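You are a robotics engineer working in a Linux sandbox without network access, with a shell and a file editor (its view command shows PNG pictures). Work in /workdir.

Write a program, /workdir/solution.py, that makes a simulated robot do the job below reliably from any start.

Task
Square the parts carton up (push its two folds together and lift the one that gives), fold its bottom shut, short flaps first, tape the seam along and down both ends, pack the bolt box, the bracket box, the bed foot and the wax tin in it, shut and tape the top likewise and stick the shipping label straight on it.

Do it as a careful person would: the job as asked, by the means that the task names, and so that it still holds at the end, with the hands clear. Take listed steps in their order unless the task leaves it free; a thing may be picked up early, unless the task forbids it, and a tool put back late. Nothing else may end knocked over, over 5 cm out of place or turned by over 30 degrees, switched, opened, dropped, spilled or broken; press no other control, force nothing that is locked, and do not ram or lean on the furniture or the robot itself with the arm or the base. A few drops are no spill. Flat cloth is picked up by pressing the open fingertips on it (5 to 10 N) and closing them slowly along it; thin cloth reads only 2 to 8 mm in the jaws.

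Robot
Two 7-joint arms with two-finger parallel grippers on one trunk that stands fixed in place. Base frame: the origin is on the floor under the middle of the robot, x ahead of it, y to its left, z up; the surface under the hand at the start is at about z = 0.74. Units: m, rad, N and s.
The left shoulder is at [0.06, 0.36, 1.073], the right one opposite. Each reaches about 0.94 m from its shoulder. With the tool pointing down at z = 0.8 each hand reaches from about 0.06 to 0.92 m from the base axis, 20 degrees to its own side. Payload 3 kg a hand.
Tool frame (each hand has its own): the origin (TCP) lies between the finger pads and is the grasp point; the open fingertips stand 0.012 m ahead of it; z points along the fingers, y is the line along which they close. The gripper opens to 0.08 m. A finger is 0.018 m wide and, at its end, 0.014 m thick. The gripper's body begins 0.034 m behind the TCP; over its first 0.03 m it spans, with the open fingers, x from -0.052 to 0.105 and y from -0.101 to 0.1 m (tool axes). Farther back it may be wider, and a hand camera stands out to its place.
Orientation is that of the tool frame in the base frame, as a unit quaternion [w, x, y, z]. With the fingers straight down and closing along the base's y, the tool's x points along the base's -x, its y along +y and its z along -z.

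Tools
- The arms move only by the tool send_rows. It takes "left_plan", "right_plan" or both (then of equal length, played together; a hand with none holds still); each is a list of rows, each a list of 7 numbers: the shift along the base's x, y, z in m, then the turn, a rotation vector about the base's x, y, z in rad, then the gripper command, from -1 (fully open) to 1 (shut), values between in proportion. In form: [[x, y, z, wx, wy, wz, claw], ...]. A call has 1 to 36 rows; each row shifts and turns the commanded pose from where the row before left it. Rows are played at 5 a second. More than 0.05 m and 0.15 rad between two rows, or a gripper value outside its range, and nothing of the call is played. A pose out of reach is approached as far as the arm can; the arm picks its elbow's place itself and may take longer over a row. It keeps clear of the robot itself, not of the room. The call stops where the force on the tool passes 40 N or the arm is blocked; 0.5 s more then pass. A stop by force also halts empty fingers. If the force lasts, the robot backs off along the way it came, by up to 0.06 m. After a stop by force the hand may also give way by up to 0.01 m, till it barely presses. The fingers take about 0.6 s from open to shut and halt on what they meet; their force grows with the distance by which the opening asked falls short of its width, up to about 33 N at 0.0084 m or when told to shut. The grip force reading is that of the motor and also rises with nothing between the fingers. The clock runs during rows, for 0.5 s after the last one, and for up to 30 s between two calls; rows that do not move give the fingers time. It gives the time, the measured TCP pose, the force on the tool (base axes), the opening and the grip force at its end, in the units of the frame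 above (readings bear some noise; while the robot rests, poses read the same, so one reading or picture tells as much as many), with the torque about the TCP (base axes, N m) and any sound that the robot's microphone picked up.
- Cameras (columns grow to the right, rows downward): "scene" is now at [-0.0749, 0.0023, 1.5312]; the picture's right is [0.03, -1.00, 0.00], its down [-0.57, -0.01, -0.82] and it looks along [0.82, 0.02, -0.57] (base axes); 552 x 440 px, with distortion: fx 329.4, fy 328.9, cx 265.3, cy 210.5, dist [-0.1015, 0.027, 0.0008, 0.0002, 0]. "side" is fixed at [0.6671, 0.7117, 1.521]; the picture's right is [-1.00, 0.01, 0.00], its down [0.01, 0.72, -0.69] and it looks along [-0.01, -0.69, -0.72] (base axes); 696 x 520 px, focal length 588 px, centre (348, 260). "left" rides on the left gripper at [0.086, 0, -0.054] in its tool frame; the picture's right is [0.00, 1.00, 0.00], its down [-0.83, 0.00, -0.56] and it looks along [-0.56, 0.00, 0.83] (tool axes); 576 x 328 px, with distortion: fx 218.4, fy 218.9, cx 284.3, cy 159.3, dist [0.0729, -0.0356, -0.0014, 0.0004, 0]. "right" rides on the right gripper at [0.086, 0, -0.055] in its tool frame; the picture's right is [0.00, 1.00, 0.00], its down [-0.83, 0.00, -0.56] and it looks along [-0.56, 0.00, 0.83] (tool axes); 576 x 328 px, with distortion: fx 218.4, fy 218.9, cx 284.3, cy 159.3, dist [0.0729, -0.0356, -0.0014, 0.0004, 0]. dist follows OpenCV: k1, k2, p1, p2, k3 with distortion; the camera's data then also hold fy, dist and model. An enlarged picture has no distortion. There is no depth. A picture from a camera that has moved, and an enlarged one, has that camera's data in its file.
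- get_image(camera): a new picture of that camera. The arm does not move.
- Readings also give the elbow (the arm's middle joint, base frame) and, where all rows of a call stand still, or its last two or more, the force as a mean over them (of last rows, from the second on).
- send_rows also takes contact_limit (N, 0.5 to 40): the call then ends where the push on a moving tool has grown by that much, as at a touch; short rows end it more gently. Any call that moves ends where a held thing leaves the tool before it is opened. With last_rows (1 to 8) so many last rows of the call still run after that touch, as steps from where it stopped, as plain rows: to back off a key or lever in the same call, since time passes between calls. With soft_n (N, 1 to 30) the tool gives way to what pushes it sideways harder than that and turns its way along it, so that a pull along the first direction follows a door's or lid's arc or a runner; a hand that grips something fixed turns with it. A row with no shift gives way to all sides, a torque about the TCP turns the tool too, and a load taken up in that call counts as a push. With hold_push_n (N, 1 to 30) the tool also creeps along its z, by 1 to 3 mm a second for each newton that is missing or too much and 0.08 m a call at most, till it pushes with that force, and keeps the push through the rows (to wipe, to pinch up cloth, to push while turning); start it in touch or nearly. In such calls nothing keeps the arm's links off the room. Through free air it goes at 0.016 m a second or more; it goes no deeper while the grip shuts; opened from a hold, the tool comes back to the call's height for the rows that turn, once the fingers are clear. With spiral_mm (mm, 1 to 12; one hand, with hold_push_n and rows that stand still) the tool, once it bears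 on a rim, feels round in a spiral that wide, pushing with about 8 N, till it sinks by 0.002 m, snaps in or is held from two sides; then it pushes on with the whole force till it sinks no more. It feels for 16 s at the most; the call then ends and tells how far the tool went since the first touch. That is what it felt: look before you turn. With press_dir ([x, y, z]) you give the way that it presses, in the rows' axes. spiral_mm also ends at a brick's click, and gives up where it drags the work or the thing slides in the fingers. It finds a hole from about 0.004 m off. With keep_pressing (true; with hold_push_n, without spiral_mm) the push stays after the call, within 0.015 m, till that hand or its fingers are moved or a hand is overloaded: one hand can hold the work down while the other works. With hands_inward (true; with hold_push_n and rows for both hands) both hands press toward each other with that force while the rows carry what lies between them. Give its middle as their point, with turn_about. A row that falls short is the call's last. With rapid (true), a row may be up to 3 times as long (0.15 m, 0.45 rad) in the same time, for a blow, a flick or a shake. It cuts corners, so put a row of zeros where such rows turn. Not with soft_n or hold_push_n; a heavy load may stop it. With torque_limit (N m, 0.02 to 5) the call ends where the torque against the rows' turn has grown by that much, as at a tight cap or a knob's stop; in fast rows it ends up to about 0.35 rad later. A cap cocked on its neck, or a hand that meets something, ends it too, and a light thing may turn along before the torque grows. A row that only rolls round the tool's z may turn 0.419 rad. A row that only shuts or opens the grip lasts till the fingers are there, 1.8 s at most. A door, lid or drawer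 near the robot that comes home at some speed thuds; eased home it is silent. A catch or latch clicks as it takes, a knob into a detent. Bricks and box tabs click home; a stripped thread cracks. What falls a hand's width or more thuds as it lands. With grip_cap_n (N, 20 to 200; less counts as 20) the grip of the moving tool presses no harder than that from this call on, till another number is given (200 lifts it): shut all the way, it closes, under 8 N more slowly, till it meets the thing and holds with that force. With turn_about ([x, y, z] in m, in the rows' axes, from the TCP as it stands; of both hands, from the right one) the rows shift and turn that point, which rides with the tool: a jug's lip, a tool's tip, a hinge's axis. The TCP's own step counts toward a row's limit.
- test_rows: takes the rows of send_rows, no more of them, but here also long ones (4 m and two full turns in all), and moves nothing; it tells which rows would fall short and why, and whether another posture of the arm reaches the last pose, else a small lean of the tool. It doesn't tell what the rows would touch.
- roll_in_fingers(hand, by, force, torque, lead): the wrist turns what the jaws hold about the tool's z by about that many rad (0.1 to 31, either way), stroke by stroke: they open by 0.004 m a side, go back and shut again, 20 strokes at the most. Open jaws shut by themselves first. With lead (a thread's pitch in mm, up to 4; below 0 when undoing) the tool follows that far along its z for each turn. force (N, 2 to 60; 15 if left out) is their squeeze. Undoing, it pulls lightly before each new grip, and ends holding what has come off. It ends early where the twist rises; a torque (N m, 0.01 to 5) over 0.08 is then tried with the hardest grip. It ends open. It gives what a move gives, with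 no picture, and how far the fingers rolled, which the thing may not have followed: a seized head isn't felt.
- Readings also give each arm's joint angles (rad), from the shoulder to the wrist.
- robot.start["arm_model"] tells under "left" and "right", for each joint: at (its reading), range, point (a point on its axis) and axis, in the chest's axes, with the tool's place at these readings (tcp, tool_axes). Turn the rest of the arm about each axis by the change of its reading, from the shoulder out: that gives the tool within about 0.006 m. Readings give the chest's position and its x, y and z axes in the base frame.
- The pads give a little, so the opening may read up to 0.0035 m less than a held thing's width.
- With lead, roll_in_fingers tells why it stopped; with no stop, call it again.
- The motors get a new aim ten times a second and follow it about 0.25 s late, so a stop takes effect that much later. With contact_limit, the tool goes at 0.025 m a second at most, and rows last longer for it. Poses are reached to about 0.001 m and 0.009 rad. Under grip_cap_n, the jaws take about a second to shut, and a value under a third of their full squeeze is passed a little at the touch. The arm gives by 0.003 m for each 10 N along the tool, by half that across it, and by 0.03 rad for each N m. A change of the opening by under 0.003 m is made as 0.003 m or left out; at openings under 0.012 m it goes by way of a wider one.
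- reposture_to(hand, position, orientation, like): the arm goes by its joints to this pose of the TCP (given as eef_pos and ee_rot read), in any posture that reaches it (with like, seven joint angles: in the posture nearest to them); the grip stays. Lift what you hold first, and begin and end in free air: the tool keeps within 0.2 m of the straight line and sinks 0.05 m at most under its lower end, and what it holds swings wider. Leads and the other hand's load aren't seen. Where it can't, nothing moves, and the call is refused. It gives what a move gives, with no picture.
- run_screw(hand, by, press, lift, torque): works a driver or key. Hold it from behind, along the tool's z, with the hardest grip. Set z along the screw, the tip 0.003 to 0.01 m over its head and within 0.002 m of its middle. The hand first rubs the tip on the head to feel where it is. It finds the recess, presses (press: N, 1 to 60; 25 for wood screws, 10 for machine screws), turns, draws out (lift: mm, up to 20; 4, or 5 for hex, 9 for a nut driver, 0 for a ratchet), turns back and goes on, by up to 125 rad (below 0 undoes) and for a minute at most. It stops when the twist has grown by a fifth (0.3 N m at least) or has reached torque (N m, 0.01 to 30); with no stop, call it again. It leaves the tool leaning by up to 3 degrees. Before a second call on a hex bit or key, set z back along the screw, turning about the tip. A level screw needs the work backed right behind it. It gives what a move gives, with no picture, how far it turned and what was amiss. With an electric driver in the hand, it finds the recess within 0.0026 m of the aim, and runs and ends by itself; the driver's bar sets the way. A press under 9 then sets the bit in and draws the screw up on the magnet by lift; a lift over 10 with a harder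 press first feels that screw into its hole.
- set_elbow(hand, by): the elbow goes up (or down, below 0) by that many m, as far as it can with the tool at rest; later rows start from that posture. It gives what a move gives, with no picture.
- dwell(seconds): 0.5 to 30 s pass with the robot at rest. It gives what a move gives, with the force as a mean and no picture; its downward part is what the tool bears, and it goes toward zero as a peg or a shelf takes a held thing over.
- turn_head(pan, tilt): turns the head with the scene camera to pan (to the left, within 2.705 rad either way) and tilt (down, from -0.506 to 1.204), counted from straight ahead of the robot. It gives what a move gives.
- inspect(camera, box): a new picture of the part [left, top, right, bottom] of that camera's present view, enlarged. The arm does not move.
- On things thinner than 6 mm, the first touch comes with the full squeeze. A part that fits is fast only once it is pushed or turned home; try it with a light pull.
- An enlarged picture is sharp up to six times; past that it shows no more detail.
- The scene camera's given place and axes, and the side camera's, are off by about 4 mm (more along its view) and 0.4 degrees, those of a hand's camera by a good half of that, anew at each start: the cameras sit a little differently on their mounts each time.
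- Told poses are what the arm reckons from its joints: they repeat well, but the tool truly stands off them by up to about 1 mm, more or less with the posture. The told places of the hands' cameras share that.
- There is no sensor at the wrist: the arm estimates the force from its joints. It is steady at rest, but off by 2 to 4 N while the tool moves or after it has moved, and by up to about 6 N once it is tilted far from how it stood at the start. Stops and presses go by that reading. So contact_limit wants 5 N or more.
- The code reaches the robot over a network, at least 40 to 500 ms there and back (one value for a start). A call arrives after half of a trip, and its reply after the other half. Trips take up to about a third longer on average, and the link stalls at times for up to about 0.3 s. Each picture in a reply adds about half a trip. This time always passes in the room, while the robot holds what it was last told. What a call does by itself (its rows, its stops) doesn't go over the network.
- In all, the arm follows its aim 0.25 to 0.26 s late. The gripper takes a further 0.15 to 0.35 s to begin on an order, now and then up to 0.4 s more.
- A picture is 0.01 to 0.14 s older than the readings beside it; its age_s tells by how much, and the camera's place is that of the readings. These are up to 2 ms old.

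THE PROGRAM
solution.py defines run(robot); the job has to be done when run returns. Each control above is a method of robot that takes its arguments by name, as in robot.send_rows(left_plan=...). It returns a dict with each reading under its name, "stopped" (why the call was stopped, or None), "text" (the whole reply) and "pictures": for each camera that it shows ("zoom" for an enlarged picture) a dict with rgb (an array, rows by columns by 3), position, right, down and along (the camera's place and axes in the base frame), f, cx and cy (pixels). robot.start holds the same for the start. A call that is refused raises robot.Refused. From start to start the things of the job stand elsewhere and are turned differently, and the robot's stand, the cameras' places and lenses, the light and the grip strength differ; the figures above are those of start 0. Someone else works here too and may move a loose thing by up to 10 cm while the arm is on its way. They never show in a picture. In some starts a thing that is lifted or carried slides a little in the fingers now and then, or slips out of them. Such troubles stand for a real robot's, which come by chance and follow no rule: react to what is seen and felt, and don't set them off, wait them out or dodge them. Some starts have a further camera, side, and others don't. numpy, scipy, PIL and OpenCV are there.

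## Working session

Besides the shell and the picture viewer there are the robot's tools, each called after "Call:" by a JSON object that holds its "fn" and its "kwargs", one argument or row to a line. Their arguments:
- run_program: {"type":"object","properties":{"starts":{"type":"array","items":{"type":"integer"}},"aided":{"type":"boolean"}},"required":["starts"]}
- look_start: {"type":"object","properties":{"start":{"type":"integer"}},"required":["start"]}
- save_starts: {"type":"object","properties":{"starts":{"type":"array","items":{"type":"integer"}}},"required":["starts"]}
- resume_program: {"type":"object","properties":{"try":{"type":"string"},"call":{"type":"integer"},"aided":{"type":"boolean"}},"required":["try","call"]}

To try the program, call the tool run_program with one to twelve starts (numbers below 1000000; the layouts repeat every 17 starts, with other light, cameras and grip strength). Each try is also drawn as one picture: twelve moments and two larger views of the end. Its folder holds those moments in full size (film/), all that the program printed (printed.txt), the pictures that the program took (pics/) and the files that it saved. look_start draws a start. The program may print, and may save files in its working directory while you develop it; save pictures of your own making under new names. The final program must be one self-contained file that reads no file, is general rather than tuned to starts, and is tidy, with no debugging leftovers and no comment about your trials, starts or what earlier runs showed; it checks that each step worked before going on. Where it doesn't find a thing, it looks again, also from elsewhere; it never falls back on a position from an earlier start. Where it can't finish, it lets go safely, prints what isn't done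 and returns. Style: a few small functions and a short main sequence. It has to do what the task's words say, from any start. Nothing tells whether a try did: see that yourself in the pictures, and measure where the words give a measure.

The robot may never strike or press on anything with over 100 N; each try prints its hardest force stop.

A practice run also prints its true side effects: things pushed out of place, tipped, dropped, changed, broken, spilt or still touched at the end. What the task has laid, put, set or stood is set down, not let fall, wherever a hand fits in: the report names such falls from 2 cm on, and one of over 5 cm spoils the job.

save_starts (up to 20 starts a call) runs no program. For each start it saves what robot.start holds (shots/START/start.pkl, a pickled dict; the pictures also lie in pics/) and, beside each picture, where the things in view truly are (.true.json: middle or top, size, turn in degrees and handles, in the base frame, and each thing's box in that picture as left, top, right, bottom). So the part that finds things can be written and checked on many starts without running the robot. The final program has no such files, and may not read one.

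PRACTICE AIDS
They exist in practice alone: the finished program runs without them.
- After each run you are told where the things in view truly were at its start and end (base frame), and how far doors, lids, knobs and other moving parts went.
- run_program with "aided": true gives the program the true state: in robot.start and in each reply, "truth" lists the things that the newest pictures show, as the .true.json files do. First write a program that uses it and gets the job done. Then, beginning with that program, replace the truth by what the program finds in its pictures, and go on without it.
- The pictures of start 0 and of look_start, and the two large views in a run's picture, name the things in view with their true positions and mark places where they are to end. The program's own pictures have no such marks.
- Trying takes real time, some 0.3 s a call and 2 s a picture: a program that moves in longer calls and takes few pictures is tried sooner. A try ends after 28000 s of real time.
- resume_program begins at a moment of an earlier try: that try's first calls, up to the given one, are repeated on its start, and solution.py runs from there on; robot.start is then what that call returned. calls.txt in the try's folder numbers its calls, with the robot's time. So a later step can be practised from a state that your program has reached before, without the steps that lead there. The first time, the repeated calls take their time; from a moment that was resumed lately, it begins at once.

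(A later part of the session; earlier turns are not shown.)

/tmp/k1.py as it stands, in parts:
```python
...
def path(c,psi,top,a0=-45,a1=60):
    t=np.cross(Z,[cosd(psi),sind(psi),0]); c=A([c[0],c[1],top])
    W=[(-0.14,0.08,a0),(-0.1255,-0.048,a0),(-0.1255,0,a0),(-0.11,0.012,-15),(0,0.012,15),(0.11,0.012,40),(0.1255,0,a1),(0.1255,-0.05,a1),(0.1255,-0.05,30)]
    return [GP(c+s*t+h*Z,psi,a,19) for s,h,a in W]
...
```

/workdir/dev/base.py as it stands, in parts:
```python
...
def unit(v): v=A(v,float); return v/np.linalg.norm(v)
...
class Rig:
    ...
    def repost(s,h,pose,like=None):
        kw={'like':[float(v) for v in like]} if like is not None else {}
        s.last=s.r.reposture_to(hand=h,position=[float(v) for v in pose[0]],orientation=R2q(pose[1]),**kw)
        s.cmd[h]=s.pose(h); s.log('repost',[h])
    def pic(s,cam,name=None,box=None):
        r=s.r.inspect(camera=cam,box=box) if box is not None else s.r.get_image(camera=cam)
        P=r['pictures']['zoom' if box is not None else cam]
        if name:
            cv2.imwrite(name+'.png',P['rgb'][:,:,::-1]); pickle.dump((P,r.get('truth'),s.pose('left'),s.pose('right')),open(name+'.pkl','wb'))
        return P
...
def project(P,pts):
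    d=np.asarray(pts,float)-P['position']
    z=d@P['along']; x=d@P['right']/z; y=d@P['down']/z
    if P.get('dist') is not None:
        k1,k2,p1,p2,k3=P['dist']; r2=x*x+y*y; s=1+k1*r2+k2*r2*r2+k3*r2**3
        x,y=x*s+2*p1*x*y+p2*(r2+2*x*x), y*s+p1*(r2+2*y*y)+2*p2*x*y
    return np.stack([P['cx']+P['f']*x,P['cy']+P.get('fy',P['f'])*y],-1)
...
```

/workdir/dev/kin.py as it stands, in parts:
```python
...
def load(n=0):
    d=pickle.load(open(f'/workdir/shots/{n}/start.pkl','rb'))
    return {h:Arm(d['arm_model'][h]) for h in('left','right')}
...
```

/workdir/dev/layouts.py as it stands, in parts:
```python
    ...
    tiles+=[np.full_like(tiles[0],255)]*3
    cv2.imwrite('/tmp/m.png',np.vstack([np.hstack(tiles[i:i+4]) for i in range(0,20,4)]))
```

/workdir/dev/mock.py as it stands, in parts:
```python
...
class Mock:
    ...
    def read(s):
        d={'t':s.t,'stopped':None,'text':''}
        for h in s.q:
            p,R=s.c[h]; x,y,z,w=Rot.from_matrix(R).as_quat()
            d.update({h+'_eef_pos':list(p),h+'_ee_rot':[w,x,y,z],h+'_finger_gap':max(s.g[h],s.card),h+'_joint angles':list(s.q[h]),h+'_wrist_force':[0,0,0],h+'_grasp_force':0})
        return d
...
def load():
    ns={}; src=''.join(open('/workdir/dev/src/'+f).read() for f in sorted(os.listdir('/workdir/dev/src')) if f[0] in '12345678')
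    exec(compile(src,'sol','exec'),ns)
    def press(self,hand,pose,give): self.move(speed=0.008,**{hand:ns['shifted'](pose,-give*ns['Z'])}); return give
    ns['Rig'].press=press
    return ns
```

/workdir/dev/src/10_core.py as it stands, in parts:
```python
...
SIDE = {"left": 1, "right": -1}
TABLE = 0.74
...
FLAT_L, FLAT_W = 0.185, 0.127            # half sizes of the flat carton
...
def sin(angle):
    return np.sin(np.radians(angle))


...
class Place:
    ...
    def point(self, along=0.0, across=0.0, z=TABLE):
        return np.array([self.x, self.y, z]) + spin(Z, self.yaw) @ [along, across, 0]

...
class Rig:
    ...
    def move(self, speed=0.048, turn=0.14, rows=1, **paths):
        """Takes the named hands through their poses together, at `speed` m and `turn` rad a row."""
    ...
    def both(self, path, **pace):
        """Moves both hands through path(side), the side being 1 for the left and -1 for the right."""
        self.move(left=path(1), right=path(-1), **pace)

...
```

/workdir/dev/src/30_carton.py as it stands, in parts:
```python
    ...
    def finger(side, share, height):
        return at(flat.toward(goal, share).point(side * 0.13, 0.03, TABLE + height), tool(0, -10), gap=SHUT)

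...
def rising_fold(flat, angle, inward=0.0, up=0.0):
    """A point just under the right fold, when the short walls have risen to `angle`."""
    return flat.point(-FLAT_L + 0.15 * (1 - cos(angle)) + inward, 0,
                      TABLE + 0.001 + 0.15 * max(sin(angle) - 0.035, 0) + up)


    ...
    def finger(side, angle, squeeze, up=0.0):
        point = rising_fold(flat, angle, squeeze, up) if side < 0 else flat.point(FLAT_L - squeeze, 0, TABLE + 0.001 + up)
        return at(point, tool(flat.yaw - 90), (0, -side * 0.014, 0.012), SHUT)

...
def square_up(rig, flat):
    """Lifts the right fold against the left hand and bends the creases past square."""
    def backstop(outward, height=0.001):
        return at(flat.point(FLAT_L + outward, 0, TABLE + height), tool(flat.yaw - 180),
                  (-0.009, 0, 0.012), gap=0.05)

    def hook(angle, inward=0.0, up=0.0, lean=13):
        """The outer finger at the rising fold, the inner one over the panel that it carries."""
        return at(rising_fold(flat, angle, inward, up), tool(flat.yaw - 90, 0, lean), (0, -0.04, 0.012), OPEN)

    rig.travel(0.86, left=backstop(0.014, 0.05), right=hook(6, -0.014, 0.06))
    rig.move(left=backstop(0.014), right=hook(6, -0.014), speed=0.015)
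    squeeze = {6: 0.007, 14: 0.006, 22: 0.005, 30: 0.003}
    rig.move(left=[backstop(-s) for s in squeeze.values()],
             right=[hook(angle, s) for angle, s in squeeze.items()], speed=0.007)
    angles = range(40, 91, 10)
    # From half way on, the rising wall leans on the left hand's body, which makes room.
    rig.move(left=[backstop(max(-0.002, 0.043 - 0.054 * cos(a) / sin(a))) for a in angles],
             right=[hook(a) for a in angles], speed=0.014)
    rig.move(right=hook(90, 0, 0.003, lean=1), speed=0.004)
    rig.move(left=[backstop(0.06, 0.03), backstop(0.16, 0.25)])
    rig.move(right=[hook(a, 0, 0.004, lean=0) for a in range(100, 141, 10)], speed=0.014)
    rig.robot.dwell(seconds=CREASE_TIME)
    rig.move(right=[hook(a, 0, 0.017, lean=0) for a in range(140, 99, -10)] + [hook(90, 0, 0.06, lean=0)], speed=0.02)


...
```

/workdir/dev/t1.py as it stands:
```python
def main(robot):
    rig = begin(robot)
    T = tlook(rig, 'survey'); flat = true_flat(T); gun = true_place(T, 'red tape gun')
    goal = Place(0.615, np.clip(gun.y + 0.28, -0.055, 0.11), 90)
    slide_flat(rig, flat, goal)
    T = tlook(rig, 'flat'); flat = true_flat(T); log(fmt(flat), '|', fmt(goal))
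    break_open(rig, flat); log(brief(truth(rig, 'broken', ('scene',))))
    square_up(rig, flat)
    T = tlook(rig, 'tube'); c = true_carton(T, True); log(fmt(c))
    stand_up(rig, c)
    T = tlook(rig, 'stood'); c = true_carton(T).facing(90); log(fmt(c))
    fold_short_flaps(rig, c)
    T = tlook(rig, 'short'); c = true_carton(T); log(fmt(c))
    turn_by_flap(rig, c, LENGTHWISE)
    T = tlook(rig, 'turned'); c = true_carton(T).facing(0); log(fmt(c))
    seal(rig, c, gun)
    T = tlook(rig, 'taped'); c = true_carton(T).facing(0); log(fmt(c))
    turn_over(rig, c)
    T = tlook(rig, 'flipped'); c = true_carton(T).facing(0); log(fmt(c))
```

```bash
cd /workdir; dev/lg 200; grep -n "^def break_open" -A22 dev/src/30_carton.py | head -30
```

```text
07:02:02
 1.9 LOOK survey :0.715,0.095,0.742 y-90 t0 bB=0 bW=178 fB=0 lB=0 lW=2 rB=-0 rW=2
 8.9 slide_flat/bo l F-1,2,9 e1,-0,5 g0.0 r F-5,-3,18 e1,-0,9 g0.0
 11.0 slide_flat/bo l F4,4,8 e3,1,5 g0.0 r F5,-3,16 e5,1,9 g0.0
 15.4 LOOK flat :0.616,0.084,0.742 y-90 t0 bB=0 bT=0 bW=178 lB=0 lT=0 lW=2 rB=0 rT=-0 rW=2
x=0.616 y=0.009 yaw=90 | x=0.615 y=0.009 yaw=90
 SNAG both 168 stopped in row 3 (left hand): the force on the tool passed its limit at 40 N (the readings are from after the stop); the commanded pose is now the measured one
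EXC Snag('stopped in row 3 (left hand): the force on the tool passed its limit at 40 N (the readings are from after the stop); the commanded pose is now the measured one') [('main', 588), ('break_open
22:def break_open(rig, flat):
23-    """Pushes the folds together and lifts the right one till the flat carton has given."""
24-    def finger(side, angle, squeeze, up=0.0):
25-        point = rising_fold(flat, angle, squeeze, up) if side < 0 else flat.point(FLAT_L - squeeze, 0, TABLE + 0.001 + up)
26-        return at(point, tool(flat.yaw - 90), (0, -side * 0.014, 0.012), SHUT)
27-
28-    rig.travel(**{hand: finger(side, 0, -0.014, 0.04) for hand, side in SIDE.items()})
29-    rig.both(lambda side: finger(side, 0, -0.014), speed=0.015)
30-    rig.both(lambda side: [finger(side, *step) for step in
31-                           ((0, 0.008), (5, 0.008), (5, 0.015), (9, 0.015), (15, 0.011), (22, 0.006), (30, 0.003))],
32-             speed=0.005)
33-    if (rig.pose("left").p - rig.aim["left"].p)[1] > 0.006:
34-        rig.both(lambda side: [finger(side, 0, 0.005), finger(side, 0, -0.01)], speed=0.008)
35-        raise Snag("the folds did not give")
36-    rig.both(lambda side: [finger(side, *step) for step in
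37-                           ((34, 0.002), (20, -0.002), (8, -0.004), (8, -0.02), (8, -0.02, 0.06))], speed=0.015)
38-
39-
40-def square_up(rig, flat):
41-    """Lifts the right fold against the left hand and bends the creases past square."""
42-    def backstop(outward, height=0.001):
43-        return at(flat.point(FLAT_L + outward, 0, TABLE + height), tool(flat.yaw - 180),
44-                  (-0.009, 0, 0.012), gap=0.05)
```

```bash
cd /workdir/dev; python3 - <<'E'
s=open('src/30_carton.py').read()
s=s.replace("TABLE + 0.001 + 0.15 * max(sin(angle) - 0.035, 0) + up","TABLE + 0.002 + 0.15 * max(sin(angle) - 0.04, 0) + up")
s=s.replace("flat.point(FLAT_L - squeeze, 0, TABLE + 0.001 + up)","flat.point(FLAT_L - squeeze, 0, TABLE + 0.002 + up)")
s=s.replace('''finger(side, 0, -0.014, 0.04) for hand, side in SIDE.items()})
    rig.both(lambda side: finger(side, 0, -0.014), speed=0.015)
    rig.both(lambda side: [finger(side, *step) for step in
                           ((0, 0.008),''','''finger(side, 0, -0.014, 0.025) for hand, side in SIDE.items()})
    rig.both(lambda side: [finger(side, *step) for step in
                           ((0, -0.014), (0, 0.008),''')
s=s.replace("def backstop(outward, height=0.001)","def backstop(outward, height=0.002)")
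s=s.replace('''backstop(0.014, 0.05), right=hook(6, -0.014, 0.06))
    rig.move(left=backstop(0.014), right=hook(6, -0.014), speed=0.015)
''','''backstop(0.014, 0.03), right=hook(6, -0.014, 0.03))
    rig.move(left=backstop(0.014), right=hook(6, -0.014), speed=0.006)
''')
open('src/30_carton.py','w').write(s)
E
./mk t1.py
```

```text
(no output)
```

Call:
{"fn": "resume_program", "kwargs": {
  "try": "031_start14",
  "call": 1,
  "aided": true
}}

```text
start 14: the program ran to its end; ended at 222 s after 103 calls; force stops 0; side effects: pk carton back bottom is still touched; pk gun is still touched; picture: runs/032_start14/film.png
truly, at the start (base frame, m): parts carton middle [0.715, 0.095, 0.742], turned -90.0 degrees; bolt box middle [0.91, 0.174, 0.756], turned -165.0 degrees; parts carton inside top [0.67, 0.095, 0.818], turned -90.0 degrees; bracket box middle [0.879, -0.418, 0.757], turned 89.0 degrees; bed foot middle [0.792, 0.47, 0.758], turned 39.0 degrees; wax tin middle [0.799, -0.483, 0.752], turned 31.0 degrees; shipping label middle [0.856, 0.33, 0.815], turned -90.0 degrees; parts carton right bottom flap middle [0.63, -0.09, 0.744], turned to -0.0 degrees (shut 90.0, open 0.0); parts carton back bottom flap middle [0.626, -0.055, 0.751], turned to 0.0 degrees (shut 90.0, open 0.0); parts carton right wall middle [0.715, -0.09, 0.744], turned to 2.0 degrees (shut 90.0, open 0.0); parts carton back wall middle [0.715, -0.055, 0.751], turned to 178.0 degrees (shut 90.0, open 0.0); parts carton left bottom flap middle [0.63, 0.13, 0.748], turned to 0.0 degrees (shut 90.0, open 0.0); red tape gun middle [0.764, -0.271, 0.769], turned 10.0 degrees; parts carton front bottom flap middle [0.626, 0.095, 0.742], turned to 0.0 degrees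 (shut 90.0, open 0.0); parts carton left wall middle [0.715, 0.13, 0.748], turned to 2.0 degrees (shut 90.0, open 0.0); parts carton back top flap middle [0.804, -0.055, 0.751], turned to 0.0 degrees (shut 90.0, open 0.0)
truly, at the end (base frame, m): parts carton middle [0.743, -0.062, 0.866], turned 33.0 degrees; bolt box middle [0.91, 0.174, 0.756], turned -165.0 degrees; parts carton inside top [0.701, 0.002, 0.911], turned 33.0 degrees; bracket box middle [0.879, -0.418, 0.757], turned 89.0 degrees; bed foot middle [0.792, 0.47, 0.758], turned 39.0 degrees; wax tin middle [0.799, -0.483, 0.752], turned 31.0 degrees; shipping label middle [0.856, 0.33, 0.815], turned -90.0 degrees; parts carton back bottom flap middle [0.683, 0.036, 0.918], turned to 87.9 degrees (shut 90.0, open 0.0); red tape gun middle [0.803, -0.091, 1.125], turned -75.0 degrees; parts carton back wall middle [0.662, 0.068, 0.866], turned to 91.5 degrees (shut 90.0, open 0.0); parts carton left bottom flap middle [0.641, -0.038, 0.911], turned to 92.7 degrees (shut 90.0, open 0.0); parts carton right bottom flap middle [0.764, 0.044, 0.907], turned to 99.3 degrees (shut 90.0, open 0.0); parts carton front bottom flap middle [0.726, -0.037, 0.94], turned to 53.4 degrees (shut 90.0, open 0.0); parts carton left wall middle [0.608, -0.058, 0.866], turned to 88.5 degrees (shut 90.0, open 0.0); parts carton right wall middle [0.796, 0.064, 0.866], turned to 88.5 degrees (shut 90.0, open 0.0); parts carton back top flap middle [0.662, 0.068, 0.778], turned to 1.4 degrees (shut 90.0, open 0.0)
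truly, parts that move: parts carton right bottom flap turns from 90 (shut) to 0 (open) degrees: -0 at the start, -0 to 171.5 on the way, 99.3 at the end; parts carton back bottom flap turns from 90 (shut) to 0 (open) degrees: 0 at the start, -2.5 to 90.6 on the way, 87.9 at the end; parts carton right wall turns from 90 (shut) to 0 (open) degrees: 2 at the start, 2 to 135.1 on the way, 88.5 at the end; parts carton back wall turns from 90 (shut) to 0 (open) degrees: 178 at the start, 45 to 178 on the way, 91.5 at the end; parts carton left bottom flap turns from 90 (shut) to 0 (open) degrees: 0 at the start, 0 to 159.6 on the way, 92.7 at the end; parts carton front bottom flap turns from 90 (shut) to 0 (open) degrees: 0 at the start, -0.2 to 90.6 on the way, 53.4 at the end; parts carton left wall turns from 90 (shut) to 0 (open) degrees: 2 at the start, 2 to 135.1 on the way, 88.5 at the end; parts carton back top flap turns from 90 (shut) to 0 (open) degrees: 0 at the start, -0.7 to 1.4 on the way, 1.4 at the end
```

```bash
cd /workdir; dev/lg 200 | tail -n +7
```

```text
 28.9 break_open/bo l F0,8,-2 e0,4,0 g0.0 r F1,-8,1 e1,-4,-1 g0.0
:0.616,0.085,0.742 y-90 t0 bT=0 bW=174 fB=0 lB=-0 lT=0 lW=6 rB=0 rT=-0 rW=6
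 42.0 square_up l F-2,7,-2 e1,3,-0 g49.9 r F0,-9,1 e1,-4,-0 g80.0
 45.3 square_up l F0,5,0 e1,2,1 g49.8 r F1,-5,3 e1,-3,-1 g80.0
 46.5 square_up r F-3,-5,12 e2,-2,7 g79.0
 51.7 square_up r F-2,-9,27 e5,-2,16 g78.9
 held :0.620,0.096,0.742 y-90 t0 bB=0 bT=0 bW=45 fB=0 fT=0 lW=135 rB=0 rT=-0 rW=135
 62.0 LOOK tube :0.615,0.091,0.742 y-90 t0 bB=0 bT=0 bW=92 lB=-0 lT=0 lW=88 rB=0 rT=-0 rW=88
x=0.615 y=0.088 yaw=90 rim=0.844 long_=0 short=0 skew=-2
 repost left [-0.2 -0.1 0.3 2.1 0. 1.1 0.1] 6.0s
 72.1 pinch_card/gr l F-1,-2,-5 e0,1,-0 g3.4
 80.8 stand_up/gr l F0,-1,-2 e0,1,-0 g49.8
 85.8 LOOK stood :0.584,0.046,0.866 y-90 t90 bB=0 bW=94 fB=0 lB=-0 lT=0 lW=86 rB=0 rT=-0 rW=86
x=0.661 y=0.042 yaw=90 rim=0.918 long_=0 short=0 skew=-4
 94.8 bend_flaps/bo l F1,-3,-3 e-1,-3,-2 g80.0 r F0,4,-1 e0,3,-2 g80.0
 held :0.584,0.055,0.869 y-91 t91 bB=0 bW=96 fB=-0 lB=160 lT=0 lW=84 rB=172 rT=-0 rW=84
102.4 LOOK short :0.584,0.047,0.866 y-93 t90 bB=0 bW=93 fB=-0 lB=104 lT=0 lW=87 rB=104 rT=-0 rW=87
x=0.661 y=0.040 yaw=-93 rim=0.918 long_=0 short=104 skew=-3
112.0 pinch_card/gr l F0,0,-2 e-0,0,-0 g3.4
117.7 turn_by_flap/gr l F0,-1,-2 e-1,0,-0 g49.8
125.0 home/tr l F1,0,-6 e-2,2,1 g79.8
125.0 LOOK turned :0.672,0.117,0.866 y-180 t90 bB=0 bT=0 bW=93 fB=0 fT=0 lB=93 rB=100 rT=-0 rW=87
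x=0.670 y=0.040 yaw=0 rim=0.918 long_=0 short=96 skew=-3
135.9 bend_flaps/bo l F1,-5,9 e-1,-2,6 g79.8 r F0,3,10 e0,2,4 g79.7
138.3 fold_long_fl l F-2,-2,7 e-1,-0,5 g79.8
:0.673,0.132,0.865 y-180 t88 bB=41 bW=93 fB=78 fT=8 lB=93 lW=87 rB=100 rT=-0 rW=87
147.1 take_gun/gr r F0,0,0 e0,-1,-2 g22.1
148.3 take_gun r F1,0,-5 e0,-1,-2 g22.1
154.3 lay_tape/pr l F-2,-2,10 e-1,-0,6 g79.7
155.3 lay_tape/pr l F-3,-2,12 e-1,-1,7 g79.7
161.0 lay_tape/pr r F2,-2,12 e-0,-1,5 g22.1
165.5 lay_tape r F1,-2,7 e-1,-1,1 g22.6
177.2 lay_tape r F1,-2,-2 e0,-0,-4 g22.1
180.2 lay_tape r F-9,-1,0 e-3,1,-3 g23.7
181.9 lay_tape r F0,-2,-3 e0,-1,-4 g22.7
184.7 lay_tape r F0,-2,-2 e1,-1,-4 g22.1
188.4 LOOK pass1 :0.677,0.134,0.866 y-171 t90 bB=52 bW=91 fB=53 fT=1 lB=92 lW=89 rB=99 rW=89 red tape gun:0.708,-0.184,1.100 y-25 t88
x=0.688 y=0.058 yaw=9 rim=0.918 long_=53 short=96 skew=-1
196.2 turn_shut/pr l F-4,-1,16 e-1,1,10 g78.1
204.3 turn_shut l F-1,4,10 e-1,3,8 g80.0
212.6 LOOK orbit :0.744,-0.065,0.866 y33 t90 bB=53 bW=91 fB=53 fT=8 lB=93 lW=89 rB=99 rW=89
x=0.703 y=0.000 yaw=33 rim=0.918 long_=53 short=96 skew=-1
219.2 lay_tape/pr l F0,0,11 e-0,1,8 g79.5
 SNAG lay_tape 451 a hand fell short of its aim
221.5 lay_tape right hand out of reach, approached as far as the arm can: row 4 (row 4: the arm is stretched; short
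EXC Snag('a hand fell short of its aim') [('main', 596), ('seal', 579), ('lay_tape', 451), ('_logged', 471), ('move', 164)]
```

```bash
cd /tmp/w; cat > st.py <<'E'
import sys; sys.path.insert(0,'/workdir/dev')
from base import *
tiles=[]
xs=np.linspace(1.2,0.8,120); ys=np.linspace(0.5,-0.5,300); G=np.stack([*np.meshgrid(xs,ys,indexing='ij'),np.full((120,300),0.74)],-1)
for n in range(17):
    d=pickle.load(open(f'/workdir/shots/{n}/start.pkl','rb')); P=d['pictures']['scene']
    uv=project(P,G).astype(np.float32); im=cv2.remap(P['rgb'][:,:,::-1].copy(),uv[...,0],uv[...,1],cv2.INTER_CUBIC)
    for x in(0.9,1.0): cv2.line(im,(0,int((1.2-x)*300)),(300,int((1.2-x)*300)),(0,0,255))
    for y in(0.2,0,-0.2): cv2.line(im,(int((0.5-y)*300),60),(int((0.5-y)*300),120),(255,0,0))
    cv2.putText(im,str(n),(2,115),0,0.5,(0,255,255)); tiles.append(im)
d=pickle.load(open(f'/workdir/shots/0/start.pkl','rb'))
def ray(P,u,v): return unit(P['along']+(u-P['cx'])/P['f']*P['right']+(v-P['cy'])/P['f']*P['down'])
S,C=d['pictures']['side'],d['pictures']['scene']
for a,b in(((114/1.121,61/1.121),(490/1.413,205/1.413)),((228/1.121,189/1.121),(470/1.413,313/1.413)),((125/1.121,347/1.121),(347/1.413,311/1.413))):
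    r1,r2=ray(S,*a),ray(C,*b); t=np.linalg.lstsq(np.c_[r1,-r2],C['position']-S['position'],rcond=None)[0]; print(S['position']+t[0]*r1,C['position']+t[1]*r2)
tiles+=[tiles[0]*0]*3
cv2.imwrite('/tmp/m.png',np.vstack([np.hstack(tiles[i:i+5]) for i in range(0,20,5)]))
E
python3 st.py
```

```text
[ 1.093 -0.275  1.018] [ 1.0942 -0.2762  1.0213]
[ 0.9474 -0.2385  0.7927] [ 0.9378 -0.2293  0.7769]
[1.0584 0.0856 0.7472] [1.0282 0.1125 0.7102]
```

View /tmp/m.png

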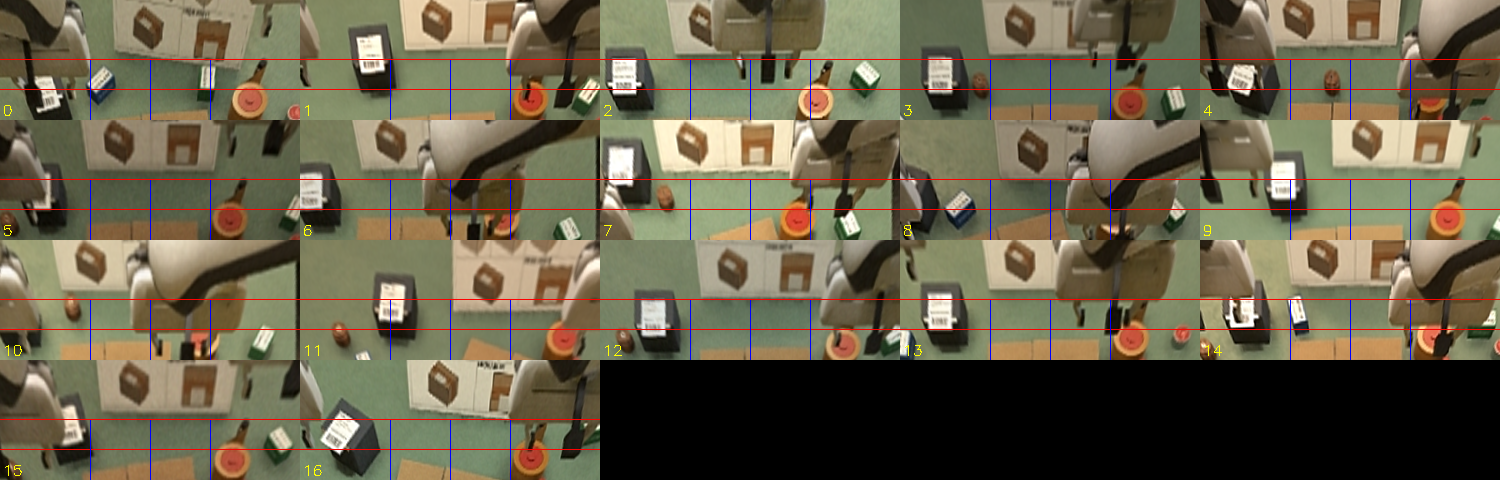

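```bash
cd /workdir/dev; cat src/10_core.py; cat src/30_carton.py
```

```text
"""Squares up, tapes, packs, shuts and labels the parts carton.

Lengths are in metres and angles in degrees. Places on a thing are given
"along" and "across" it, heights in the base frame.
"""
from collections import namedtuple
from dataclasses import dataclass, replace

import cv2
import numpy as np
from scipy.spatial.transform import Rotation

SIDE = {"left": 1, "right": -1}
TABLE = 0.74
OPEN, SHUT = 0.08, 0.0
TIP = (0, 0, 0.012)                      # the fingertips, in the tool frame
X, Y, Z = np.eye(3)

CARD = 0.0035
HALF_L, HALF_W = 0.1118, 0.0768          # the carton's middle to the middle of its walls
WALL, FLAP = 0.101, 0.077
FLAT_L, FLAT_W = 0.185, 0.127            # half sizes of the flat carton
UPSIDE_DOWN = TABLE + WALL + FLAP        # height of the upper creases, standing on open flaps
UPRIGHT = TABLE + WALL + CARD            # the same, standing on the shut bottom
CREASE_TIME = 2.0                        # seconds for which a crease is held bent


class Snag(Exception):
    """A move did not go as planned; the step may be tried again."""


class Failed(Exception):
    """The job cannot be carried on."""


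# ---------------------------------------------------------------- geometry

Pose = namedtuple("Pose", "p R gap", defaults=[None])


def sin(angle):
    return np.sin(np.radians(angle))


def cos(angle):
    return np.cos(np.radians(angle))


def wrap(angle, period=360):
    return (angle + period / 2) % period - period / 2


def spin(axis, angle):
    return Rotation.from_rotvec(axis * np.radians(angle)).as_matrix()


def tool(yaw=0, pitch=0, roll=0):
    """The fingers' orientation: down at zero, closing along y, the camera toward the robot."""
    return spin(Z, yaw) @ spin(Y, pitch) @ spin(X, roll) @ np.diag([-1.0, 1, -1])


def at(point, R, local=TIP, gap=None):
    """The pose that brings the tool's own point `local` to `point`."""
    return Pose(np.asarray(point, float) - R @ local, R, gap)


def shifted(pose, shift, gap=None):
    return Pose(pose.p + shift, pose.R, pose.gap if gap is None else gap)


@dataclass
class Place:
    """Where a thing stands on the table."""
    x: float
    y: float
    yaw: float = 0.0

    def point(self, along=0.0, across=0.0, z=TABLE):
        return np.array([self.x, self.y, z]) + spin(Z, self.yaw) @ [along, across, 0]

    def toward(self, goal, share):
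        return Place(*(a + (b - a) * share for a, b in
                       ((self.x, goal.x), (self.y, goal.y), (self.yaw, goal.yaw))))

    def near(self, other, distance, angle=360):
        return (np.hypot(self.x - other.x, self.y - other.y) < distance
                and abs(wrap(self.yaw - other.yaw, 180)) < angle)

    def facing(self, yaw):
        """The same place for a thing whose ends are alike, its yaw within 90 of `yaw`."""
        return replace(self, yaw=yaw + wrap(self.yaw - yaw, 180))


@dataclass
class Carton(Place):
    """The standing carton. Its upper flaps stand up at 0 and lie shut at 90."""
    rim: float = UPRIGHT
    long_flaps: float = 0.0
    short_flaps: float = 0.0
    skew: float = 0.0


LENGTHWISE = Place(0.67, 0.04, 0)        # the work spot, with the seam pointing at the robot
CROSSWISE = Place(0.66, 0.04, 90)


# ---------------------------------------------------------------- the arms

HOME = {hand: Pose(np.array([0.58, CROSSWISE.y + side * 0.27, 1.10]), tool(), OPEN)
        for hand, side in SIDE.items()}
HOME_JOINTS = {"left": [0.05, -0.07, 0.05, 2.1, 0, 1.13, 0.1],
               "right": [0.12, -0.06, 0.13, 2.06, 0, 1.14, 0.24]}


def wrist_yaw(hand, R):
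    """The tool's yaw, counted within the range through which that wrist can turn."""
    _, _, z, w = Rotation.from_matrix(R @ tool()).as_quat()
    middle = -65 * SIDE[hand]
    return middle + wrap(np.degrees(2 * np.arctan2(z, w)) - middle)


class Rig:
    """The two arms, moved through absolute poses."""

    def __init__(self, robot):
        self.robot = robot
        self.state = robot.start
        self.aim = {hand: self.pose(hand)._replace(gap=OPEN) for hand in SIDE}

    def pose(self, hand):
        w, x, y, z = self.state[hand + "_ee_rot"]
        return Pose(np.array(self.state[hand + "_eef_pos"]),
                    Rotation.from_quat([x, y, z, w]).as_matrix())

    def gap(self, hand):
        return self.state[hand + "_finger_gap"]

    def settle(self, hands):
        """Takes the measured poses as the commanded ones."""
        for hand in hands:
            self.aim[hand] = self.pose(hand)._replace(gap=self.aim[hand].gap)

    def move(self, speed=0.048, turn=0.14, rows=1, **paths):
        """Takes the named hands through their poses together, at `speed` m and `turn` rad a row."""
        paths = {hand: [path] if isinstance(path, Pose) else path for hand, path in paths.items()}
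        plans = {hand: [] for hand in paths}
        for k in range(max(map(len, paths.values()))):
            steps = {}
            for hand, path in paths.items():
                last, goal = self.aim[hand], path[min(k, len(path) - 1)]
                steps[hand] = np.r_[goal.p - last.p, Rotation.from_matrix(goal.R @ last.R.T).as_rotvec()]
                self.aim[hand] = goal._replace(gap=last.gap if goal.gap is None else goal.gap)
            count = int(np.ceil(max(max(np.linalg.norm(s[:3]) / speed, np.linalg.norm(s[3:]) / turn, rows)
                                    for s in steps.values()) - 1e-6))
            for hand, step in steps.items():
                plans[hand] += [[*(step / count).tolist(), float(1 - 2 * self.aim[hand].gap / OPEN)]] * count
        for k in range(0, max(map(len, plans.values())), 36):
            self.state = self.robot.send_rows(**{hand + "_plan": plan[k:k + 36] for hand, plan in plans.items()})
            if self.state["stopped"]:
                self.settle(paths)
                raise Snag(self.state["stopped"])
        if any(np.linalg.norm(self.pose(hand).p - self.aim[hand].p) > 0.025 for hand in paths):
            self.settle(paths)
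            raise Snag("a hand fell short of its aim")

    def both(self, path, **pace):
        """Moves both hands through path(side), the side being 1 for the left and -1 for the right."""
        self.move(left=path(1), right=path(-1), **pace)

    def grip(self, hand, gap):
        self.move(rows=4, **{hand: self.aim[hand]._replace(gap=gap)})

    def travel(self, clear=1.0, **goals):
        """Goes up to the height `clear`, over, turning the way that the wrist allows, and down."""
        paths = {}
        for hand, goal in goals.items():
            start = self.aim[hand]
            yaws = wrist_yaw(hand, start.R), wrist_yaw(hand, goal.R)
            upright = spin(Z, -yaws[0]) @ start.R
            lean = Rotation.from_matrix(spin(Z, -yaws[1]) @ goal.R @ upright.T).as_rotvec()
            ends = [np.r_[p[:2], max(p[2], clear)] for p in (start.p, goal.p)]
            paths[hand] = [Pose(ends[0] + (ends[1] - ends[0]) * share,
                                spin(Z, np.interp(share, (0, 1), yaws))
                                @ Rotation.from_rotvec(lean * share).as_matrix() @ upright,
                                goal.gap if share else None)
                           for share in (0, 0.5, 1)] + [goal]
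        self.move(**paths)

    def reposture(self, hand, pose, joints):
        x, y, z, w = Rotation.from_matrix(pose.R).as_quat().tolist()
        self.state = self.robot.reposture_to(hand=hand, position=pose.p.tolist(),
                                             orientation=[w, x, y, z], like=list(joints))
        self.settle([hand])

    def home(self, hands=tuple(SIDE)):
        """Brings empty hands to where their cameras overlook the table, the arms unwound."""
        self.travel(**{hand: HOME[hand] for hand in hands})
        for hand in hands:
            if np.abs(np.subtract(self.state[hand + "_joint angles"], HOME_JOINTS[hand])).max() > 0.7:
                self.reposture(hand, HOME[hand], HOME_JOINTS[hand])

    def press(self, hand, pose, give):
        """Lowers the hand from `pose` till the arm gives by `give`; returns how far it went on."""
        depth = give
        for _ in range(5):
            self.move(speed=0.008, **{hand: shifted(pose, -depth * Z)})
            missing = give - (self.pose(hand).p - self.aim[hand].p)[2]
            if abs(missing) < 0.0015:
                return depth
            depth += missing
        raise Snag("nothing to press on")


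# ---------------------------------------------------------------- squaring and turning the carton

def slide_flat(rig, flat, goal):
    """Drags the flat carton to `goal` under a fingertip of each hand."""
    def finger(side, share, height):
        return at(flat.toward(goal, share).point(side * 0.13, 0.03, TABLE + height), tool(0, -10), gap=SHUT)

    rig.travel(**{hand: finger(side, 0, 0.04) for hand, side in SIDE.items()})
    rig.both(lambda side: finger(side, 0, 0.0055), speed=0.012)
    rig.both(lambda side: [finger(side, share, 0.0055) for share in (0.33, 0.67, 1)], speed=0.02)
    rig.both(lambda side: finger(side, 1, 0.05))


def rising_fold(flat, angle, inward=0.0, up=0.0):
    """A point just under the right fold, when the short walls have risen to `angle`."""
    return flat.point(-FLAT_L + 0.15 * (1 - cos(angle)) + inward, 0,
                      TABLE + 0.002 + 0.15 * max(sin(angle) - 0.04, 0) + up)


def break_open(rig, flat):
    """Pushes the folds together and lifts the right one till the flat carton has given."""
    def finger(side, angle, squeeze, up=0.0):
        point = rising_fold(flat, angle, squeeze, up) if side < 0 else flat.point(FLAT_L - squeeze, 0, TABLE + 0.002 + up)
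        return at(point, tool(flat.yaw - 90), (0, -side * 0.014, 0.012), SHUT)

    rig.travel(**{hand: finger(side, 0, -0.014, 0.025) for hand, side in SIDE.items()})
    rig.both(lambda side: [finger(side, *step) for step in
                           ((0, -0.014), (0, 0.008), (5, 0.008), (5, 0.015), (9, 0.015), (15, 0.011), (22, 0.006), (30, 0.003))],
             speed=0.005)
    if (rig.pose("left").p - rig.aim["left"].p)[1] > 0.006:
        rig.both(lambda side: [finger(side, 0, 0.005), finger(side, 0, -0.01)], speed=0.008)
        raise Snag("the folds did not give")
    rig.both(lambda side: [finger(side, *step) for step in
                           ((34, 0.002), (20, -0.002), (8, -0.004), (8, -0.02), (8, -0.02, 0.06))], speed=0.015)


def square_up(rig, flat):
    """Lifts the right fold against the left hand and bends the creases past square."""
    def backstop(outward, height=0.002):
        return at(flat.point(FLAT_L + outward, 0, TABLE + height), tool(flat.yaw - 180),
                  (-0.009, 0, 0.012), gap=0.05)

    def hook(angle, inward=0.0, up=0.0, lean=13):
        """The outer finger at the rising fold, the inner one over the panel that it carries."""
        return at(rising_fold(flat, angle, inward, up), tool(flat.yaw - 90, 0, lean), (0, -0.04, 0.012), OPEN)

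    rig.travel(0.86, left=backstop(0.014, 0.03), right=hook(6, -0.014, 0.03))
    rig.move(left=backstop(0.014), right=hook(6, -0.014), speed=0.006)
    squeeze = {6: 0.007, 14: 0.006, 22: 0.005, 30: 0.003}
    rig.move(left=[backstop(-s) for s in squeeze.values()],
             right=[hook(angle, s) for angle, s in squeeze.items()], speed=0.007)
    angles = range(40, 91, 10)
    # From half way on, the rising wall leans on the left hand's body, which makes room.
    rig.move(left=[backstop(max(-0.002, 0.043 - 0.054 * cos(a) / sin(a))) for a in angles],
             right=[hook(a) for a in angles], speed=0.014)
    rig.move(right=hook(90, 0, 0.003, lean=1), speed=0.004)
    rig.move(left=[backstop(0.06, 0.03), backstop(0.16, 0.25)])
    rig.move(right=[hook(a, 0, 0.004, lean=0) for a in range(100, 141, 10)], speed=0.014)
    rig.robot.dwell(seconds=CREASE_TIME)
    rig.move(right=[hook(a, 0, 0.017, lean=0) for a in range(140, 99, -10)] + [hook(90, 0, 0.06, lean=0)], speed=0.02)


def stand_up(rig, tube):
    """Takes the lying tube by its upper flap and stands it on its far end."""
    def held(share, lift, back=0.0, gap=None):
        place, roll = tube.toward(CROSSWISE, share), 90 * share
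        middle = place.point(z=TABLE + (WALL / 2 + FLAP) * sin(roll) + 0.0785 * cos(roll) + lift)
        grasp = [-0.112 - back, HALF_W * sin(tube.skew), HALF_W]
        return Pose(middle + spin(Z, place.yaw - 90) @ spin(Y, roll) @ grasp,
                    tool(place.yaw - 180, 0, 90 - roll), gap)

    rig.reposture("left", held(0, 0.06, 0.08), [0.99, 0.4, -0.13, 2.48, -2.25, 1.36, 1.4])
    rig.move(left=[held(0, 0, 0.05, 0.052), held(0, 0)], speed=0.025)
    pinch_card(rig)
    rig.move(left=[held(share, 0.045) for share in (0, 0.25, 0.5, 0.75, 1)], speed=0.025, turn=0.11)
    rig.move(left=held(1, 0), speed=0.012)
    rig.grip("left", 0.05)
    rig.move(left=held(1, 0, 0.06))


def pinch_card(rig):
    rig.grip("left", SHUT)
    if not 0.5 * CARD < rig.gap("left") < 2 * CARD:
        raise Snag("missed the flap")


def turn_by_flap(rig, carton, goal):
    """Turns the carton to `goal` by the flap that is nearest to the robot."""
    carton = carton.facing(goal.yaw + 90)
    long_flap = goal.yaw == 0
    out, splay = (HALF_W, -carton.long_flaps) if long_flap else (HALF_L, -carton.short_flaps)

    def held(share, lift=0.0, back=0.0, gap=None):
        place = carton.toward(goal, share)
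        yaw = place.yaw - (90 if long_flap else 180)
        reach = FLAP - 0.016 + back
        return Pose(Place(place.x, place.y, yaw).point(-out - reach * sin(splay), 0,
                                                       carton.rim + reach * cos(splay) + lift),
                    tool(yaw - 90, 0, splay), gap)

    rig.travel(1.06, left=held(0, back=0.05, gap=0.06))
    rig.move(left=held(0), speed=0.02)
    pinch_card(rig)
    rig.move(left=[held(share, 0.005) for share in (0, 0.25, 0.5, 0.75, 1)] + [held(1)], speed=0.03)
    rig.grip("left", 0.05)
    rig.move(left=held(1, back=0.05))


def turn_shut(rig, carton, goal):
    """Turns the taped carton to `goal` under two fingertips pressed on its near end."""
    def fingers(share, height):
        place = carton.toward(goal, share)
        return at(place.point(-0.098, 0, carton.rim + height), tool(place.yaw), gap=OPEN)

    rig.travel(left=fingers(0, 0.03))
    depth = rig.press("left", fingers(0, 0), 0.009)
    rig.move(left=[fingers(share, -depth) for share in np.linspace(0, 1, 10)[1:]], turn=0.12)
    rig.move(left=fingers(1, 0.05), speed=0.02)


def turn_over(rig, carton):
    """Clamps the carton between both hands and turns it end over end onto its taped bottom."""
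    def clamp(side, angle, z, off=-0.004):
        place, lean = carton.toward(LENGTHWISE, angle / 180), 25 * cos(angle)
        R = spin(Z, place.yaw) @ spin(Y, angle) @ tool(-90 * side, lean - 90)
        reach = HALF_W + CARD / 2 + 0.012 * cos(lean) + 0.009 * abs(sin(lean)) + off
        return Pose(place.point(0, side * reach, z + 0.012 * abs(sin(lean))), R, OPEN)

    grasp = UPSIDE_DOWN - 0.058
    rest = UPRIGHT + UPSIDE_DOWN - WALL - grasp
    rig.travel(**{hand: clamp(side, 0, grasp + 0.03, 0.03) for hand, side in SIDE.items()})
    rig.both(lambda side: [clamp(side, 0, grasp, 0.012), clamp(side, 0, grasp)], speed=0.008)
    rig.both(lambda side: [clamp(side, angle, 0.925) for angle in range(0, 151, 15)]
             + [clamp(side, 165, 0.89), clamp(side, 180, rest + 0.025)], speed=0.025, turn=0.11)
    rig.both(lambda side: [clamp(side, 180, rest), clamp(side, 180, rest, 0.015)], speed=0.008)
    rig.both(lambda side: clamp(side, 180, rest + 0.07, 0.08))


# ---------------------------------------------------------------- the flaps

def on_short_flap(carton, side, inward, height):
    """The inner fingertip, `inward` of the short flap's crease and `height` over it."""
    return at(carton.point(side * (HALF_L - inward), 0, carton.rim - CARD + height),
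              tool(carton.yaw - 90 - 15 * side), (0, -side * 0.047, 0.012), OPEN)


def on_long_flap(carton, side, inward, height, lean=22):
    """Both fingertips, `inward` of the long flap's crease and `height` over it."""
    return at(carton.point(0, side * (HALF_W - inward), carton.rim + height),
              tool(carton.yaw - 90 * side, -lean), gap=OPEN)


def bend_flaps(rig, finger, carton, path, way_out=()):
    """Takes both hands, mirrored, through (inward, height) points and lets the creases set."""
    rig.travel(**{hand: finger(carton, side, *path[0]) for hand, side in SIDE.items()})
    rig.both(lambda side: [finger(carton, side, *point) for point in path[1:]], speed=0.016)
    if way_out:
        rig.robot.dwell(seconds=CREASE_TIME)
        rig.both(lambda side: [finger(carton, side, *point) for point in way_out], speed=0.025)


def fold_short_flaps(rig, carton):
    """Bends the short flaps well past level, so that they stay down."""
    outside = -0.034 + FLAP * sin(min(carton.short_flaps, 0))
    bend_flaps(rig, on_short_flap, carton,
               [(outside, 0.11), (outside, 0.045), (-0.009, 0.06), (0.021, 0.053), (0.04, 0.029),
                (0.045, 0.002), (0.049, -0.017), (0.037, -0.033), (0.027, -0.038), (0.018, -0.038)],
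               [(0.037, -0.036), (0.042, 0.03)])


def fold_long_flaps(rig, carton):
    """Folds the long flaps down; the left hand stays and holds the carton by its edge."""
    outside = -0.034 + FLAP * sin(min(carton.long_flaps, 0))
    bend_flaps(rig, on_long_flap, carton,
               [(outside, 0.11), (outside, 0.035), (-0.03, 0.058), (-0.008, 0.065), (0.014, 0.061),
                (0.028, 0.052), (0.038, 0.039), (0.042, 0.026), (0.042, 0.014), (0.04, 0.005)])
    rig.move(left=on_long_flap(carton, 1, 0.018, 0.008, 40),
             right=[on_long_flap(carton, -1, 0.035, 0.035), on_long_flap(carton, -1, 0, 0.09)], speed=0.016)


def spread_long_flaps(rig, carton):
    bend_flaps(rig, on_long_flap, carton,
               [(0.03, 0.11), (0.03, 0.055)]
               + [(0.055 * sin(a) + 0.008 * cos(a), 0.055 * cos(a) + 0.004) for a in range(0, -101, -20)],
               [(-0.045, 0.05), (-0.045, 0.09)])


def spread_short_flaps(rig, carton):
    bend_flaps(rig, on_short_flap, carton,
               [(0.025, 0.11), (0.025, 0.055)]
               + [(0.055 * sin(a) + 0.008 * cos(a), 0.055 * cos(a)) for a in range(0, -61, -20)],
               [(-0.03, 0.05), (-0.02, 0.09)])
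```

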